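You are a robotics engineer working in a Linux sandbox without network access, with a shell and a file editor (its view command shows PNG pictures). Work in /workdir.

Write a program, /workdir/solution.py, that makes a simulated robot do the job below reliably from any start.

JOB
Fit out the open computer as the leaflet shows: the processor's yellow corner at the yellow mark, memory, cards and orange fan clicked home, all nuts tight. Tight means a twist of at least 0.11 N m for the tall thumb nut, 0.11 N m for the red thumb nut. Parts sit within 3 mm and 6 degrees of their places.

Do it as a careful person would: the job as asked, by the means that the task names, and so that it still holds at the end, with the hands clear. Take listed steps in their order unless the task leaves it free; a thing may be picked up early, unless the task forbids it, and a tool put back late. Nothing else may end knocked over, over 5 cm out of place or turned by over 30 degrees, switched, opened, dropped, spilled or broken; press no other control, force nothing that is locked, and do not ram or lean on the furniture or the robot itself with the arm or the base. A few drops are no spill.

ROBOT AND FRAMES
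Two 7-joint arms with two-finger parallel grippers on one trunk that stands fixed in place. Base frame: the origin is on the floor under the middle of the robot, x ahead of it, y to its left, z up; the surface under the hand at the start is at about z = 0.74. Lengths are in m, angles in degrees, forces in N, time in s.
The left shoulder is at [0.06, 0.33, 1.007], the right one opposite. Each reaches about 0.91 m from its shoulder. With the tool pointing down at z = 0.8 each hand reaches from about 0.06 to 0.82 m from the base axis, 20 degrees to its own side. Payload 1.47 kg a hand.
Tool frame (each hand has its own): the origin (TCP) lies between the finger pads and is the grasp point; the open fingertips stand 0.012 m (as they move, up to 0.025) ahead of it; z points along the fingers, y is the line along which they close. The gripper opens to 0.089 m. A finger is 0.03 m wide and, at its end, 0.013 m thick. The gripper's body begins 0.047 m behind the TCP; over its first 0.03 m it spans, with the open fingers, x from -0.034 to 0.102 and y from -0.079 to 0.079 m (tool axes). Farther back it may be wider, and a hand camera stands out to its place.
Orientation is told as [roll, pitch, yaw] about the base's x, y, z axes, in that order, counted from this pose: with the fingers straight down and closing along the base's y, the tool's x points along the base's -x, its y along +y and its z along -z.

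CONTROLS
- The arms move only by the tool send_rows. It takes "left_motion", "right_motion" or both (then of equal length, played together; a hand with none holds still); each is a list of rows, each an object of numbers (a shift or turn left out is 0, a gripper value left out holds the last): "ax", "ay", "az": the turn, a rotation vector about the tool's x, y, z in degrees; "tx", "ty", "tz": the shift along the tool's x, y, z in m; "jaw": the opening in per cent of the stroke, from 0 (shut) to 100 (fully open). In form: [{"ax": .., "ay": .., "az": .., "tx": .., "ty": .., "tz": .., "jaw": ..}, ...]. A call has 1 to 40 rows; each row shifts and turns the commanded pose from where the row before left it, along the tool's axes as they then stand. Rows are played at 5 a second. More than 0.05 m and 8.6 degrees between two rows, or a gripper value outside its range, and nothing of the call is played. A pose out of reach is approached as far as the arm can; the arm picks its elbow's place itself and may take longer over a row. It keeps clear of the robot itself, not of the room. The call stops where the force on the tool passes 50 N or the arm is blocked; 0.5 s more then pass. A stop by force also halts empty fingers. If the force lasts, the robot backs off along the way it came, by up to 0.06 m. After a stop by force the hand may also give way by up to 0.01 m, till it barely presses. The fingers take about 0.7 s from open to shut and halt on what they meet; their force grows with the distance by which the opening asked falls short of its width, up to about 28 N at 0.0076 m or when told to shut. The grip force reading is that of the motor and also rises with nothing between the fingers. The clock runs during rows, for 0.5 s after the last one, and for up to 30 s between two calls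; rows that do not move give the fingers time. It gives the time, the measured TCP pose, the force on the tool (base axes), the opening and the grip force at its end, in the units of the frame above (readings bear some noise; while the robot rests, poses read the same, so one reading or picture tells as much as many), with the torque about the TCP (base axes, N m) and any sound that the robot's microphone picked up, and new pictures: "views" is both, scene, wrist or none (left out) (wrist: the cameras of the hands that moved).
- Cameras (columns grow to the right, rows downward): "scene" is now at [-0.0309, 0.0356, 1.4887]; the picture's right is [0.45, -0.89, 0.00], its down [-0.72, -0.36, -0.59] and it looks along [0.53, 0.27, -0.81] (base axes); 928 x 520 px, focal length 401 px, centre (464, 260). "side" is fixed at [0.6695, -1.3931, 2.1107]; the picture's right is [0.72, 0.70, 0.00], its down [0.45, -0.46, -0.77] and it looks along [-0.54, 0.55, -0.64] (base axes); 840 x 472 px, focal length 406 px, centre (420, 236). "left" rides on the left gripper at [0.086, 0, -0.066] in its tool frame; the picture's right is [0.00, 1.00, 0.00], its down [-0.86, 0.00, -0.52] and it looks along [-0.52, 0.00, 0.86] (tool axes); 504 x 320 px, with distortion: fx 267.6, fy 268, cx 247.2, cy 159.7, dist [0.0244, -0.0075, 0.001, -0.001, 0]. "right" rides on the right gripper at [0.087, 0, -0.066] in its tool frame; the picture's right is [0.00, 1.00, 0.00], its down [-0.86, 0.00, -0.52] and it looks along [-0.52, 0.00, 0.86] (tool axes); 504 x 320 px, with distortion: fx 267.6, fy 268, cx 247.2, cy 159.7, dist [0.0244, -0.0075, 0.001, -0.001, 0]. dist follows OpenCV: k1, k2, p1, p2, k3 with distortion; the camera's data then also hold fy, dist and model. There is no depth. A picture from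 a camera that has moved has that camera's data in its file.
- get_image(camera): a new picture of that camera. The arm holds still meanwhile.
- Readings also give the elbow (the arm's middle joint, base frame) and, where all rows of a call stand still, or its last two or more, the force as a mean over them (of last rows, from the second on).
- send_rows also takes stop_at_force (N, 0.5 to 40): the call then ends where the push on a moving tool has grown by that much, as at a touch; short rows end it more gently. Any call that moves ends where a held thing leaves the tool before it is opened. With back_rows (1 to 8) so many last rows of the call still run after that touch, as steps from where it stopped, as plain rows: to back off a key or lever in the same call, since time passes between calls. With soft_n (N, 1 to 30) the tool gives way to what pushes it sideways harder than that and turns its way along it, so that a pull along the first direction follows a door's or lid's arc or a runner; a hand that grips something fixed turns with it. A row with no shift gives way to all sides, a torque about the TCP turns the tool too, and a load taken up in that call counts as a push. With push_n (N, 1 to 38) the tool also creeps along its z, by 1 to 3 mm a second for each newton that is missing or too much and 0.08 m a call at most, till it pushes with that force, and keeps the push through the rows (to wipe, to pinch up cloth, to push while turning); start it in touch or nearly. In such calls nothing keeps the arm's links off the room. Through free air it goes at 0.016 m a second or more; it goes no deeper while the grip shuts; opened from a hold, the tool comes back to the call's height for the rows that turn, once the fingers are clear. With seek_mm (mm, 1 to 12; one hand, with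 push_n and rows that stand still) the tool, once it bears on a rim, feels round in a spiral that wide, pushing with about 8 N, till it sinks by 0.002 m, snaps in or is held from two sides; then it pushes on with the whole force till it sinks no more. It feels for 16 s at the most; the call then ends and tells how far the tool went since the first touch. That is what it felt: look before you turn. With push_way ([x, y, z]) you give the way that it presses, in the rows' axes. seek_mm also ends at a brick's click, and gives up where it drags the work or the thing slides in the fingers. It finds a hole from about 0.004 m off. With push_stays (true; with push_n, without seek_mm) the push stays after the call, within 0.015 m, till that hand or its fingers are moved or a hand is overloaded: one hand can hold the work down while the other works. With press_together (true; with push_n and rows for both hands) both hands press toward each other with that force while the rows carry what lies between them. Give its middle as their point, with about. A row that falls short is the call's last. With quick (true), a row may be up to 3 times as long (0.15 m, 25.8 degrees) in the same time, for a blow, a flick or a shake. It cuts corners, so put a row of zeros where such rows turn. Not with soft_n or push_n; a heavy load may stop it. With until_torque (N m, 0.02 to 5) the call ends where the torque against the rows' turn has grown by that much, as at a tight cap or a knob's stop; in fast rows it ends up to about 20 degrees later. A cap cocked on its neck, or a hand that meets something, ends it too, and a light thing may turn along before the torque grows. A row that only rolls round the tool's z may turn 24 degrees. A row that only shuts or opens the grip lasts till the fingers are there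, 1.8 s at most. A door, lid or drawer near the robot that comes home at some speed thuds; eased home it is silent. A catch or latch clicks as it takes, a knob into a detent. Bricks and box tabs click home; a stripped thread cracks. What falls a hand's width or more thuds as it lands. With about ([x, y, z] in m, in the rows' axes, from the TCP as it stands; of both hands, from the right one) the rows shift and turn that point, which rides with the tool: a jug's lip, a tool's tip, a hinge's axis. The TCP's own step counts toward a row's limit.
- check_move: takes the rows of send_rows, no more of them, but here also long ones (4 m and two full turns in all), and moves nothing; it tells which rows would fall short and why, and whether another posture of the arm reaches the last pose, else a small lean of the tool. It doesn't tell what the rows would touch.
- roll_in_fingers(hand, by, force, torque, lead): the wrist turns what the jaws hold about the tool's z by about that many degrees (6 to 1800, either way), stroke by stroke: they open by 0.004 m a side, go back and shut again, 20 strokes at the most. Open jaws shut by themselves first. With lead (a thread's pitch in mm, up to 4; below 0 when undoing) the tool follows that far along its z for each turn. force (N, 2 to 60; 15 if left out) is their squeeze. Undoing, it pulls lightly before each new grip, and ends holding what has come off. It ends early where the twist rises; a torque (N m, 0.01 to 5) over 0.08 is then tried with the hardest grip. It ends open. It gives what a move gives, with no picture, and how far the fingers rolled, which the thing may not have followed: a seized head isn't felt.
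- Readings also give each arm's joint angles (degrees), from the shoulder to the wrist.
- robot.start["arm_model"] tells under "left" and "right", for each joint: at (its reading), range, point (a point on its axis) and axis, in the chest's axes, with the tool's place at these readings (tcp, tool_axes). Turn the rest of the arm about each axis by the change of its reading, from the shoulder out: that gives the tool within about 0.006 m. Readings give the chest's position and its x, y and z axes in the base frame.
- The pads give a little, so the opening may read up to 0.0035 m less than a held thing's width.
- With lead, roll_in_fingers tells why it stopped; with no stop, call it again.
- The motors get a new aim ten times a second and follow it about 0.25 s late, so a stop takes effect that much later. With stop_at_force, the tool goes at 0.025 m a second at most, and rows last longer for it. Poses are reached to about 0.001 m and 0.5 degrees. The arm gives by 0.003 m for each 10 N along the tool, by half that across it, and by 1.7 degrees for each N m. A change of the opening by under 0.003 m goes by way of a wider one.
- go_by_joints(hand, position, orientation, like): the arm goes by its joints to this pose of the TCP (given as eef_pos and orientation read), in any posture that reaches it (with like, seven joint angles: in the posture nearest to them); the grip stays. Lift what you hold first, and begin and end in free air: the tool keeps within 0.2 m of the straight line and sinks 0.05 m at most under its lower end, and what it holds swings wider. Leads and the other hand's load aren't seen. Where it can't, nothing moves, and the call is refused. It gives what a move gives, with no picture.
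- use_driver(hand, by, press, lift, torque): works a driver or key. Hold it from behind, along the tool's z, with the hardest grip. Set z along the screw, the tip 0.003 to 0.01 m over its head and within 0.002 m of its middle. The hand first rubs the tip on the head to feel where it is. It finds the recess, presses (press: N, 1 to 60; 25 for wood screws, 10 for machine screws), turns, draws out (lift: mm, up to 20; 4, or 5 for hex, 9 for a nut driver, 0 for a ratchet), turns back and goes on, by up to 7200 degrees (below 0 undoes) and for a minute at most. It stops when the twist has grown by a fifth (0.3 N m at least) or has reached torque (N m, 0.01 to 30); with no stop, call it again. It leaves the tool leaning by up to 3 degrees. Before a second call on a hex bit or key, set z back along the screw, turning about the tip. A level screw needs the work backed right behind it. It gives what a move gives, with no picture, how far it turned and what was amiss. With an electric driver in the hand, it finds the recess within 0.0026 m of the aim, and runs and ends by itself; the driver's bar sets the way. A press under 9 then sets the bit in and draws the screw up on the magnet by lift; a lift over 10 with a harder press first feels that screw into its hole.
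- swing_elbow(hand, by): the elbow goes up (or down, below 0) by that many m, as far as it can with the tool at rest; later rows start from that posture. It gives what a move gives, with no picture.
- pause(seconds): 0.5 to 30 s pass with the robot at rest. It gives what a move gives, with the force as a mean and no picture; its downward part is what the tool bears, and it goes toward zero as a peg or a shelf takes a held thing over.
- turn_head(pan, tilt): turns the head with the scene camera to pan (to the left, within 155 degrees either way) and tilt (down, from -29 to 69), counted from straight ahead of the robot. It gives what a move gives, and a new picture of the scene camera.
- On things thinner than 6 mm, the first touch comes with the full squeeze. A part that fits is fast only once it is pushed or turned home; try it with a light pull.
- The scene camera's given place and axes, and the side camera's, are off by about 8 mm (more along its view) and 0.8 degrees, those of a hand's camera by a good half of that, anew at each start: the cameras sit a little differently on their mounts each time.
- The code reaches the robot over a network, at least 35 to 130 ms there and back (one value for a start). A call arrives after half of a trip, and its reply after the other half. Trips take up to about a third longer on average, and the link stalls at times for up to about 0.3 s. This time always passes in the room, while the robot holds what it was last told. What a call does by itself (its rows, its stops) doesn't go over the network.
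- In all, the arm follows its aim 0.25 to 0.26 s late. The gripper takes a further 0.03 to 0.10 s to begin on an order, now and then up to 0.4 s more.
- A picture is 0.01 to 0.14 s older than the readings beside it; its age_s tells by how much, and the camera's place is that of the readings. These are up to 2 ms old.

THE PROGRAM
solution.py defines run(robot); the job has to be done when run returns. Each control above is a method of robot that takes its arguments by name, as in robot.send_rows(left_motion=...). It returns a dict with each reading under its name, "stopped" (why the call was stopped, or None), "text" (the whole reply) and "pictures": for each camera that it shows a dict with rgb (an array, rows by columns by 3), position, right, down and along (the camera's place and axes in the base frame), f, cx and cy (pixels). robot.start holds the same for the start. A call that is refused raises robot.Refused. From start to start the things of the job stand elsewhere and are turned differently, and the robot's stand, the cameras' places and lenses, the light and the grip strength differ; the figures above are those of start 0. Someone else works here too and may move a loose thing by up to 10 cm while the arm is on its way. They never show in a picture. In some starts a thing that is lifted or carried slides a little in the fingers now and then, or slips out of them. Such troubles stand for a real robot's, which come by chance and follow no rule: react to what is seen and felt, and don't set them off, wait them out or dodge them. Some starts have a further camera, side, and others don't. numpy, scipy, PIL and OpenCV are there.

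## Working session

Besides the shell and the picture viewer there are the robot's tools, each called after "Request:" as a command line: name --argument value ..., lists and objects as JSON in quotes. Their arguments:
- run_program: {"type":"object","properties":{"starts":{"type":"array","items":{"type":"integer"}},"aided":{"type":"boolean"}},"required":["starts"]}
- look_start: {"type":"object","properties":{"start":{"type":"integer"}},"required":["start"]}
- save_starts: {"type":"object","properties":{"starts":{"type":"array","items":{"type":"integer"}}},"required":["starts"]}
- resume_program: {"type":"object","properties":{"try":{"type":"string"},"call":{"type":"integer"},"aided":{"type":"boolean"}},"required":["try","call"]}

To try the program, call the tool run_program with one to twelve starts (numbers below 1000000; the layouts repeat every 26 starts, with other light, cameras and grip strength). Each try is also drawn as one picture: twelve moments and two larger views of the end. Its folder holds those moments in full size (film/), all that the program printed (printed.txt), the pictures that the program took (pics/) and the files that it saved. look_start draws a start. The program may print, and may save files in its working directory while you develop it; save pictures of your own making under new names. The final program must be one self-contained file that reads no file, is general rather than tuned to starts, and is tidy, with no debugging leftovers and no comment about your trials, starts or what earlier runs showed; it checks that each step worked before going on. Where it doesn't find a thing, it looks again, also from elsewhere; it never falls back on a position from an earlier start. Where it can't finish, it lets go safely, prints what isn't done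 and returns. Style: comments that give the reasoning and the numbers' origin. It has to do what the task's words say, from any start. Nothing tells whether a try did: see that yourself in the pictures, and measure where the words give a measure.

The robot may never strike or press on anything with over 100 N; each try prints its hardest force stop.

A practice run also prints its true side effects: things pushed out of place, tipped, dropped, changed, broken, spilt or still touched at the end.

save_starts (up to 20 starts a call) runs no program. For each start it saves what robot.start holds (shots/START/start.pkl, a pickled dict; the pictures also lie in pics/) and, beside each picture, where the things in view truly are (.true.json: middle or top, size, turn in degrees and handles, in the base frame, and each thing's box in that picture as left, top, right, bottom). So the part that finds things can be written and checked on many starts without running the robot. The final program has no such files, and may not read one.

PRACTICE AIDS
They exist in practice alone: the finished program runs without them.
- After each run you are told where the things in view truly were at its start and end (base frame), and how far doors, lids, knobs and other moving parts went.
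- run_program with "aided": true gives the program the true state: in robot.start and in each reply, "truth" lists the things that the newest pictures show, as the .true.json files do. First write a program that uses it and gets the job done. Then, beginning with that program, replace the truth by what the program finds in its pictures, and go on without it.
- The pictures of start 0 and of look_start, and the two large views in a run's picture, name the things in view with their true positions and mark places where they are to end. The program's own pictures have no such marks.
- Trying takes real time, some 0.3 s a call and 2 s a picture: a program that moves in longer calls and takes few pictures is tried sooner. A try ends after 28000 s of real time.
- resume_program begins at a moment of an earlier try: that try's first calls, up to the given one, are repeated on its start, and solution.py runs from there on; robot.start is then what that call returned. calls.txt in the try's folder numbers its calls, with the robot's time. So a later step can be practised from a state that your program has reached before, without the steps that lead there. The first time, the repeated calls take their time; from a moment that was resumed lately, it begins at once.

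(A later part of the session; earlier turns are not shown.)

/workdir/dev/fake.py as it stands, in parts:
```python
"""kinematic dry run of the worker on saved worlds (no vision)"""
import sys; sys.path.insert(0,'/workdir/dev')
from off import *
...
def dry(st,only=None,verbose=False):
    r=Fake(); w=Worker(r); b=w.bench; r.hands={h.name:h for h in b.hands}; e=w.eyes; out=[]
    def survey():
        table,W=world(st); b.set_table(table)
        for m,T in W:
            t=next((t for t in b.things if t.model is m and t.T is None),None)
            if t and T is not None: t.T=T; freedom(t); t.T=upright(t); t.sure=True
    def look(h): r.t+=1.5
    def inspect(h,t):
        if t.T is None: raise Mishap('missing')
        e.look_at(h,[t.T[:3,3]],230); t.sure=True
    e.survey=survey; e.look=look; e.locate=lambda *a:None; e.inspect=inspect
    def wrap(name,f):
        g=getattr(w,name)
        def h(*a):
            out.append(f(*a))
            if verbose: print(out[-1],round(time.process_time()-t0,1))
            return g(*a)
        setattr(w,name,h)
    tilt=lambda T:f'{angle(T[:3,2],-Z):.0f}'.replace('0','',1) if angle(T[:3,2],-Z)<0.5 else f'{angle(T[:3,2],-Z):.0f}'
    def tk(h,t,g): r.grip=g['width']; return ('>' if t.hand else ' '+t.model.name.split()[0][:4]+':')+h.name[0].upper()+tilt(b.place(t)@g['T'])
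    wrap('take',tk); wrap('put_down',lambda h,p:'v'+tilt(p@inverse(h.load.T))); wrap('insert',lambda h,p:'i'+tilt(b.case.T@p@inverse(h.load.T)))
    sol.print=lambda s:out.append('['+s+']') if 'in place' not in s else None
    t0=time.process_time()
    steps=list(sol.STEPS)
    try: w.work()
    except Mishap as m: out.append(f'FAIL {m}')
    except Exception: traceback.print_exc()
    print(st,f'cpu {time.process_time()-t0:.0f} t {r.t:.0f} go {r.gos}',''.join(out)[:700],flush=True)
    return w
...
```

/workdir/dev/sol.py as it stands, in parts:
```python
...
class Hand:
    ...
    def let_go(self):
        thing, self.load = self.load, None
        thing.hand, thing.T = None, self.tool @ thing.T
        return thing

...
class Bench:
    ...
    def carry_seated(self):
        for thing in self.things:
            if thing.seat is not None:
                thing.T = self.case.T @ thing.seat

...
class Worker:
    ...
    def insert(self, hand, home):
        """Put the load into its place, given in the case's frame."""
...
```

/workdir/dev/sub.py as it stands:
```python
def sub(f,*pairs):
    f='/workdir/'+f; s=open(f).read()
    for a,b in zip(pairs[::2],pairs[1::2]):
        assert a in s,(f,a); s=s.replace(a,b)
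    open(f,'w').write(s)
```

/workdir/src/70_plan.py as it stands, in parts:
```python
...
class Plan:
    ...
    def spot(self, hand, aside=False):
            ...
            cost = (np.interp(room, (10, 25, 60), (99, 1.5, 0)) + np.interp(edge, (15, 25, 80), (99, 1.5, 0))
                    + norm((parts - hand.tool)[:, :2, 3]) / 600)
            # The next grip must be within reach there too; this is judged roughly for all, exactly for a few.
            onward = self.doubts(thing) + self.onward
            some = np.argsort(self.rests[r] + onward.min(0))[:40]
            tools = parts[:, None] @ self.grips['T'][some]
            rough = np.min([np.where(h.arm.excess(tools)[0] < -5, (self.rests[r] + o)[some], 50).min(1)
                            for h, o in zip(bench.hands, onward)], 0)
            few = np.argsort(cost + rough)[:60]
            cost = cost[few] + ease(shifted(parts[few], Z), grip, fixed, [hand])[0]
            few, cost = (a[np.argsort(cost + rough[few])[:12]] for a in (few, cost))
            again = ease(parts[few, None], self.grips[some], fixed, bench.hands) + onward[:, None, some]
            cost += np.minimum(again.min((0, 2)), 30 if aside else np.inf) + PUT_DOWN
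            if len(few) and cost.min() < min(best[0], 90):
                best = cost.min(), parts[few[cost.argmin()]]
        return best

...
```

View /workdir/tmp/a.png

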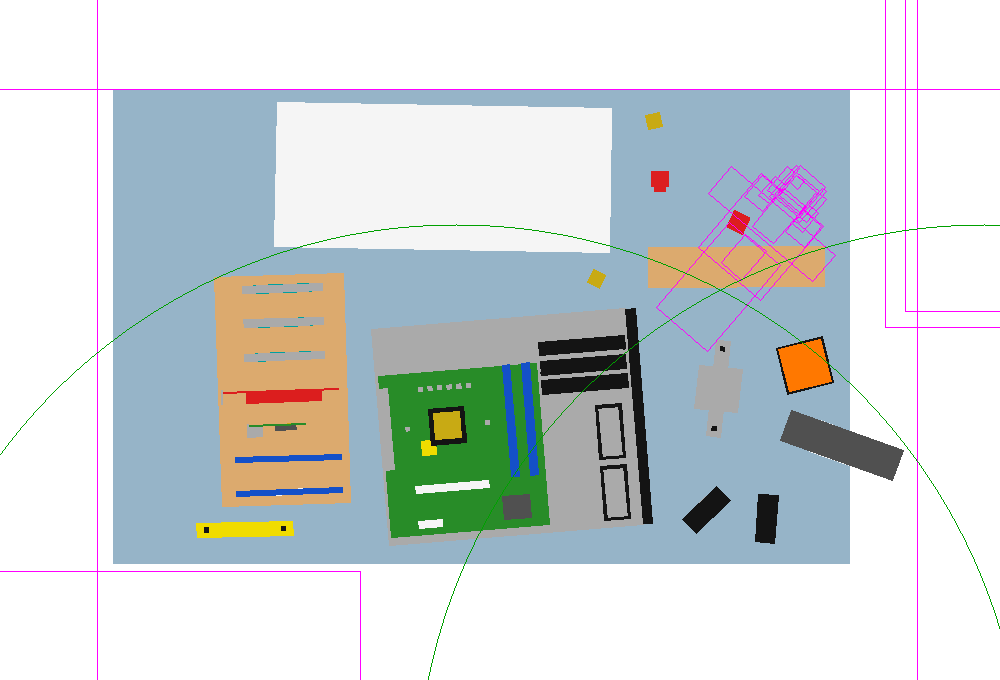

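```bash
cd /workdir && python - <<'EOF'
import sys; sys.path.insert(0,'/workdir/dev')
from sub import sub
sub('src/70_plan.py',"few = np.argsort(cost + rough)[:60]","few = np.argsort(cost + rough)[:500]","[:12]] for a in (few, cost))","[:30]] for a in (few, cost))")
sub('dev/fake.py',"""    steps=list(sol.STEPS)
""","""    fp=w.fit_part
    def fit_part(m,home):
        n=len(out)
        try: return fp(m,home)
        except Mishap as e:
            out[n+3:]=[f' FAIL({m.name}) ']
            for h in b.hands:
                if h.load: h.let_go()
            t=next(t for t in b.things if t.model is m and t.seat is None); t.seat=home; b.carry_seated(); return t
    w.fit_part=fit_part
""")
EOF
(timeout 570 python dev/fake.py 7 0 1 2 4 5 > tmp/f0.txt 2>&1 &) ; timeout 570 python dev/fake.py 10 12 15 17 18 21 > tmp/f1.txt 2>&1; sleep 5; cat tmp/f0.txt tmp/f1.txt | cut -c1-800
```

```text
Traceback (most recent call last):
  File "/workdir/dev/fake.py", line 65, in dry
    try: w.work()
         ~~~~~~^^
  File "/workdir/dev/sol.py", line 1963, in work
    thing = self.fit_part(model, home)
  File "/workdir/dev/fake.py", line 58, in fit_part
    try: return fp(m,home)
                ~~^^^^^^^^
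  File "/workdir/dev/sol.py", line 1943, in fit_part
    self.fetch(plan)
    ~~~~~~~~~~^^^^^^
  File "/workdir/dev/sol.py", line 1880, in fetch
    picks = [(*plan.pick(t), t) for t in found]
               ~~~~~~~~~^^^
  File "/workdir/dev/sol.py", line 1584, in pick
    cost[:, some] = onward[:, some] + ease(thing.T, self.grips[some], bench.obstacles(thing, *without), bench.hands)
                                      ~~~~^^^^^^^^^^^^^^^^^^^^^^^^^^^^^^^^^^^^^^^^^^^^^^^^^^^^^^^^^^^^^^^^^^^^^^^^^^
  File "/workdir/dev/sol.py", line 1514, in ease
    return costs.reshape(-1, *shape)
           ~~~~~~~~~~~~~^^^^^^^^^^^^
ValueError: cannot reshape array of size 0 into shape (0)
7 cpu 29 t 1222 go 69  proc:R45>L70>R90 FAIL(processor)  heat:Li tall:Li[tall thumb nut: there is no way to grip the tall thumb nut][tall thumb nut: there is no way to grip the tall thumb nut][tall thumb nut: there is no way to grip the tall thumb nut] FAIL(tall thumb nut)  oran:Li
Traceback (most recent call last):
  File "/workdir/dev/fake.py", line 65, in dry
    try: w.work()
         ~~~~~~^^
  File "/workdir/dev/sol.py", line 1963, in work
    thing = self.fit_part(model, home)
  File "/workdir/dev/fake.py", line 58, in fit_part
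    try: return fp(m,home)
                ~~^^^^^^^^
  File "/workdir/dev/sol.py", line 1943, in fit_part
    self.fetch(plan)
    ~~~~~~~~~~^^^^^^
  File "/workdir/dev/sol.py", line 1880, in fetch
    picks = [(*plan.pick(t), t) for t in found]
               ~~~~~~~~~^^^
  File "/workdir/dev/sol.py", line 1584, in pick
    cost[:, some] = onward[:, some] + ease(thing.T, self.grips[some], bench.obstacles(thing, *without), bench.hands)
                                      ~~~~^^^^^^^^^^^^^^^^^^^^^^^^^^^^^^^^^^^^^^^^^^^^^^^^^^^^^^^^^^^^^^^^^^^^^^^^^^
  File "/workdir/dev/sol.py", line 1514, in ease
    return costs.reshape(-1, *shape)
           ~~~~~~~~~~~~~^^^^^^^^^^^^
ValueError: cannot reshape array of size 0 into shape (0)
0 cpu 6 t 629 go 25  proc:L18>R62>L90i heat:Li tall:Li tall:Li oran:Li
Traceback (most recent call last):
  File "/workdir/dev/fake.py", line 65, in dry
    try: w.work()
         ~~~~~~^^
  File "/workdir/dev/sol.py", line 1963, in work
    thing = self.fit_part(model, home)
  File "/workdir/dev/fake.py", line 58, in fit_part
    try: return fp(m,home)
                ~~^^^^^^^^
  File "/workdir/dev/sol.py", line 1943, in fit_part
    self.fetch(plan)
    ~~~~~~~~~~^^^^^^
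  File "/workdir/dev/sol.py", line 1880, in fetch
    picks = [(*plan.pick(t), t) for t in found]
               ~~~~~~~~~^^^
  File "/workdir/dev/sol.py", line 1584, in pick
    cost[:, some] = onward[:, some] + ease(thing.T, self.grips[some], bench.obstacles(thing, *without), bench.hands)
                                      ~~~~^^^^^^^^^^^^^^^^^^^^^^^^^^^^^^^^^^^^^^^^^^^^^^^^^^^^^^^^^^^^^^^^^^^^^^^^^^
  File "/workdir/dev/sol.py", line 1514, in ease
    return costs.reshape(-1, *shape)
           ~~~~~~~~~~~~~^^^^^^^^^^^^
ValueError: cannot reshape array of size 0 into shape (0)
1 cpu 18 t 1204 go 46  proc:L15v proc:L FAIL(processor)  heat:Li tall:Li tall:Li oran:Li
Traceback (most recent call last):
  File "/workdir/dev/fake.py", line 65, in dry
    try: w.work()
         ~~~~~~^^
  File "/workdir/dev/sol.py", line 1963, in work
    thing = self.fit_part(model, home)
  File "/workdir/dev/fake.py", line 58, in fit_part
    try: return fp(m,home)
                ~~^^^^^^^^
  File "/workdir/dev/sol.py", line 1943, in fit_part
    self.fetch(plan)
    ~~~~~~~~~~^^^^^^
  File "/workdir/dev/sol.py", line 1880, in fetch
    picks = [(*plan.pick(t), t) for t in found]
               ~~~~~~~~~^^^
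  File "/workdir/dev/sol.py", line 1584, in pick
    cost[:, some] = onward[:, some] + ease(thing.T, self.grips[some], bench.obstacles(thing, *without), bench.hands)
                                      ~~~~^^^^^^^^^^^^^^^^^^^^^^^^^^^^^^^^^^^^^^^^^^^^^^^^^^^^^^^^^^^^^^^^^^^^^^^^^^
  File "/workdir/dev/sol.py", line 1514, in ease
    return costs.reshape(-1, *shape)
           ~~~~~~~~~~~~~^^^^^^^^^^^^
ValueError: cannot reshape array of size 0 into shape (0)
2 cpu 25 t 1317 go 53  proc:R6v proc:L FAIL(processor)  heat:Li tall:L15v15 tall:Li tall:R60v60 tall:Li oran:Li
Traceback (most recent call last):
  File "/workdir/dev/fake.py", line 65, in dry
    try: w.work()
         ~~~~~~^^
  File "/workdir/dev/sol.py", line 1963, in work
    thing = self.fit_part(model, home)
  File "/workdir/dev/fake.py", line 58, in fit_part
    try: return fp(m,home)
                ~~^^^^^^^^
  File "/workdir/dev/sol.py", line 1943, in fit_part
    self.fetch(plan)
    ~~~~~~~~~~^^^^^^
  File "/workdir/dev/sol.py", line 1880, in fetch
    picks = [(*plan.pick(t), t) for t in found]
               ~~~~~~~~~^^^
  File "/workdir/dev/sol.py", line 1584, in pick
    cost[:, some] = onward[:, some] + ease(thing.T, self.grips[some], bench.obstacles(thing, *without), bench.hands)
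                                      ~~~~^^^^^^^^^^^^^^^^^^^^^^^^^^^^^^^^^^^^^^^^^^^^^^^^^^^^^^^^^^^^^^^^^^^^^^^^^^
  File "/workdir/dev/sol.py", line 1514, in ease
    return costs.reshape(-1, *shape)
           ~~~~~~~~~~~~~^^^^^^^^^^^^
ValueError: cannot reshape array of size 0 into shape (0)
4 cpu 21 t 1228 go 45  proc:R12v30 proc:L FAIL(processor)  heat:Li tall:Li tall:Li oran:Li
Traceback (most recent call last):
  File "/workdir/dev/fake.py", line 65, in dry
    try: w.work()
         ~~~~~~^^
  File "/workdir/dev/sol.py", line 1963, in work
    thing = self.fit_part(model, home)
  File "/workdir/dev/fake.py", line 58, in fit_part
    try: return fp(m,home)
                ~~^^^^^^^^
  File "/workdir/dev/sol.py", line 1943, in fit_part
    self.fetch(plan)
    ~~~~~~~~~~^^^^^^
  File "/workdir/dev/sol.py", line 1880, in fetch
    picks = [(*plan.pick(t), t) for t in found]
               ~~~~~~~~~^^^
  File "/workdir/dev/sol.py", line 1584, in pick
    cost[:, some] = onward[:, some] + ease(thing.T, self.grips[some], bench.obstacles(thing, *without), bench.hands)
                                      ~~~~^^^^^^^^^^^^^^^^^^^^^^^^^^^^^^^^^^^^^^^^^^^^^^^^^^^^^^^^^^^^^^^^^^^^^^^^^^
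  File "/workdir/dev/sol.py", line 1514, in ease
    return costs.reshape(-1, *shape)
           ~~~~~~~~~~~~~^^^^^^^^^^^^
ValueError: cannot reshape array of size 0 into shape (0)
5 cpu 45 t 1234 go 46  proc:L30v30 proc:R FAIL(processor)  heat:Li tall:Li tall:Li oran:Li
Traceback (most recent call last):
  File "/workdir/dev/fake.py", line 65, in dry
    try: w.work()
         ~~~~~~^^
  File "/workdir/dev/sol.py", line 1963, in work
    thing = self.fit_part(model, home)
  File "/workdir/dev/fake.py", line 58, in fit_part
    try: return fp(m,home)
                ~~^^^^^^^^
  File "/workdir/dev/sol.py", line 1943, in fit_part
    self.fetch(plan)
    ~~~~~~~~~~^^^^^^
  File "/workdir/dev/sol.py", line 1880, in fetch
    picks = [(*plan.pick(t), t) for t in found]
               ~~~~~~~~~^^^
  File "/workdir/dev/sol.py", line 1584, in pick
    cost[:, some] = onward[:, some] + ease(thing.T, self.grips[some], bench.obstacles(thing, *without), bench.hands)
                                      ~~~~^^^^^^^^^^^^^^^^^^^^^^^^^^^^^^^^^^^^^^^^^^^^^^^^^^^^^^^^^^^^^^^^^^^^^^^^^^
  File "/workdir/dev/sol.py", line 1514, in ease
    return costs.reshape(-1, *shape)
           ~~~~~~~~~~~~~^^^^^^^^^^^^
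ValueError: cannot reshape array of size 0 into shape (0)
10 cpu 48 t 1494 go 106  proc:R13>L90>R90 FAIL(processor)  heat:L15i15 tall:Li tall:Li oran:Li
Traceback (most recent call last):
  File "/workdir/dev/fake.py", line 65, in dry
    try: w.work()
         ~~~~~~^^
  File "/workdir/dev/sol.py", line 1963, in work
    thing = self.fit_part(model, home)
  File "/workdir/dev/fake.py", line 58, in fit_part
    try: return fp(m,home)
                ~~^^^^^^^^
  File "/workdir/dev/sol.py", line 1943, in fit_part
    self.fetch(plan)
    ~~~~~~~~~~^^^^^^
  File "/workdir/dev/sol.py", line 1880, in fetch
    picks = [(*plan.pick(t), t) for t in found]
               ~~~~~~~~~^^^
  File "/workdir/dev/sol.py", line 1584, in pick
    cost[:, some] = onward[:, some] + ease(thing.T, self.grips[some], bench.obstacles(thing, *without), bench.hands)
                                      ~~~~^^^^^^^^^^^^^^^^^^^^^^^^^^^^^^^^^^^^^^^^^^^^^^^^^^^^^^^^^^^^^^^^^^^^^^^^^^
  File "/workdir/dev/sol.py", line 1514, in ease
    return costs.reshape(-1, *shape)
           ~~~~~~~~~~~~~^^^^^^^^^^^^
ValueError: cannot reshape array of size 0 into shape (0)
12 cpu 20 t 1228 go 50  proc:Rv proc:L FAIL(processor)  heat:L30i30 tall:Li tall:Li oran:Li
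Traceback (most recent call last):
  File "/workdir/dev/fake.py", line 65, in dry
    try: w.work()
         ~~~~~~^^
  File "/workdir/dev/sol.py", line 1963, in work
    thing = self.fit_part(model, home)
  File "/workdir/dev/fake.py", line 58, in fit_part
    try: return fp(m,home)
                ~~^^^^^^^^
  File "/workdir/dev/sol.py", line 1943, in fit_part
    self.fetch(plan)
    ~~~~~~~~~~^^^^^^
  File "/workdir/dev/sol.py", line 1880, in fetch
    picks = [(*plan.pick(t), t) for t in found]
               ~~~~~~~~~^^^
  File "/workdir/dev/sol.py", line 1584, in pick
    cost[:, some] = onward[:, some] + ease(thing.T, self.grips[some], bench.obstacles(thing, *without), bench.hands)
                                      ~~~~^^^^^^^^^^^^^^^^^^^^^^^^^^^^^^^^^^^^^^^^^^^^^^^^^^^^^^^^^^^^^^^^^^^^^^^^^^
  File "/workdir/dev/sol.py", line 1514, in ease
    return costs.reshape(-1, *shape)
           ~~~~~~~~~~~~~^^^^^^^^^^^^
ValueError: cannot reshape array of size 0 into shape (0)
15 cpu 23 t 1258 go 45  proc:L9v proc:L FAIL(processor)  heat:Li tall:Li tall:L15v15 tall:Li oran:Li
Traceback (most recent call last):
  File "/workdir/dev/fake.py", line 65, in dry
    try: w.work()
         ~~~~~~^^
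  File "/workdir/dev/sol.py", line 1963, in work
    thing = self.fit_part(model, home)
  File "/workdir/dev/fake.py", line 58, in fit_part
    try: return fp(m,home)
                ~~^^^^^^^^
  File "/workdir/dev/sol.py", line 1943, in fit_part
    self.fetch(plan)
    ~~~~~~~~~~^^^^^^
  File "/workdir/dev/sol.py", line 1880, in fetch
    picks = [(*plan.pick(t), t) for t in found]
               ~~~~~~~~~^^^
  File "/workdir/dev/sol.py", line 1584, in pick
    cost[:, some] = onward[:, some] + ease(thing.T, self.grips[some], bench.obstacles(thing, *without), bench.hands)
                                      ~~~~^^^^^^^^^^^^^^^^^^^^^^^^^^^^^^^^^^^^^^^^^^^^^^^^^^^^^^^^^^^^^^^^^^^^^^^^^^
  File "/workdir/dev/sol.py", line 1514, in ease
    return costs.reshape(-1, *shape)
           ~~~~~~~~~~~~~^^^^^^^^^^^^
ValueError: cannot reshape array of size 0 into shape (0)
17 cpu 46 t 1503 go 100  proc:R15>L90>R90 FAIL(processor)  heat:Li tall:L15v15 tall:Li tall:L15v15 tall:Li oran:Li
Traceback (most recent call last):
  File "/workdir/dev/fake.py", line 65, in dry
    try: w.work()
         ~~~~~~^^
  File "/workdir/dev/sol.py", line 1963, in work
    thing = self.fit_part(model, home)
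  File "/workdir/dev/fake.py", line 58, in fit_part
    try: return fp(m,home)
                ~~^^^^^^^^
  File "/workdir/dev/sol.py", line 1943, in fit_part
    self.fetch(plan)
    ~~~~~~~~~~^^^^^^
  File "/workdir/dev/sol.py", line 1880, in fetch
    picks = [(*plan.pick(t), t) for t in found]
               ~~~~~~~~~^^^
  File "/workdir/dev/sol.py", line 1584, in pick
    cost[:, some] = onward[:, some] + ease(thing.T, self.grips[some], bench.obstacles(thing, *without), bench.hands)
                                      ~~~~^^^^^^^^^^^^^^^^^^^^^^^^^^^^^^^^^^^^^^^^^^^^^^^^^^^^^^^^^^^^^^^^^^^^^^^^^^
  File "/workdir/dev/sol.py", line 1514, in ease
    return costs.reshape(-1, *shape)
           ~~~~~~~~~~~~~^^^^^^^^^^^^
ValueError: cannot reshape array of size 0 into shape (0)
18 cpu 23 t 1261 go 46  proc:R10v15 proc:L FAIL(processor)  heat:Li tall:Li tall:L30v30 tall:Li oran:Li
Traceback (most recent call last):
  File "/workdir/dev/fake.py", line 65, in dry
    try: w.work()
         ~~~~~~^^
  File "/workdir/dev/sol.py", line 1963, in work
    thing = self.fit_part(model, home)
  File "/workdir/dev/fake.py", line 58, in fit_part
    try: return fp(m,home)
                ~~^^^^^^^^
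  File "/workdir/dev/sol.py", line 1943, in fit_part
    self.fetch(plan)
    ~~~~~~~~~~^^^^^^
  File "/workdir/dev/sol.py", line 1880, in fetch
    picks = [(*plan.pick(t), t) for t in found]
               ~~~~~~~~~^^^
  File "/workdir/dev/sol.py", line 1584, in pick
    cost[:, some] = onward[:, some] + ease(thing.T, self.grips[some], bench.obstacles(thing, *without), bench.hands)
                                      ~~~~^^^^^^^^^^^^^^^^^^^^^^^^^^^^^^^^^^^^^^^^^^^^^^^^^^^^^^^^^^^^^^^^^^^^^^^^^^
  File "/workdir/dev/sol.py", line 1514, in ease
    return costs.reshape(-1, *shape)
           ~~~~~~~~~~~~~^^^^^^^^^^^^
ValueError: cannot reshape array of size 0 into shape (0)
21 cpu 22 t 1276 go 58  proc:L26>R83v FAIL(processor)  heat:Li tall:Li tall:R15v15 tall:Li oran:Li
```

```bash
cd /workdir && wc -l src/*.py dev/*.py
```

```text
    22 src/00_head.py
   177 src/10_geometry.py
   179 src/20_models.py
    86 src/25_colours.py
    91 src/30_views.py
    97 src/35_fit.py
   235 src/40_search.py
   185 src/50_arms.py
    90 src/55_parts.py
   110 src/60_bench.py
   183 src/62_eyes.py
   172 src/70_plan.py
   329 src/80_work.py
    89 dev/ba.py
    33 dev/base0.py
    59 dev/exp.py
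    71 dev/fake.py
    46 dev/kin0.py
    13 dev/lay.py
    12 dev/mos.py
   174 dev/off.py
    28 dev/ortho.py
    29 dev/pal.py
    37 dev/palfit.py
    63 dev/rec.py
    11 dev/sharp.py
    14 dev/show.py
  1980 dev/sol.py
     5 dev/sub.py
    13 dev/t1.py
    13 dev/t2.py
    12 dev/t3.py
    51 dev/tomo.py
  4709 total
```

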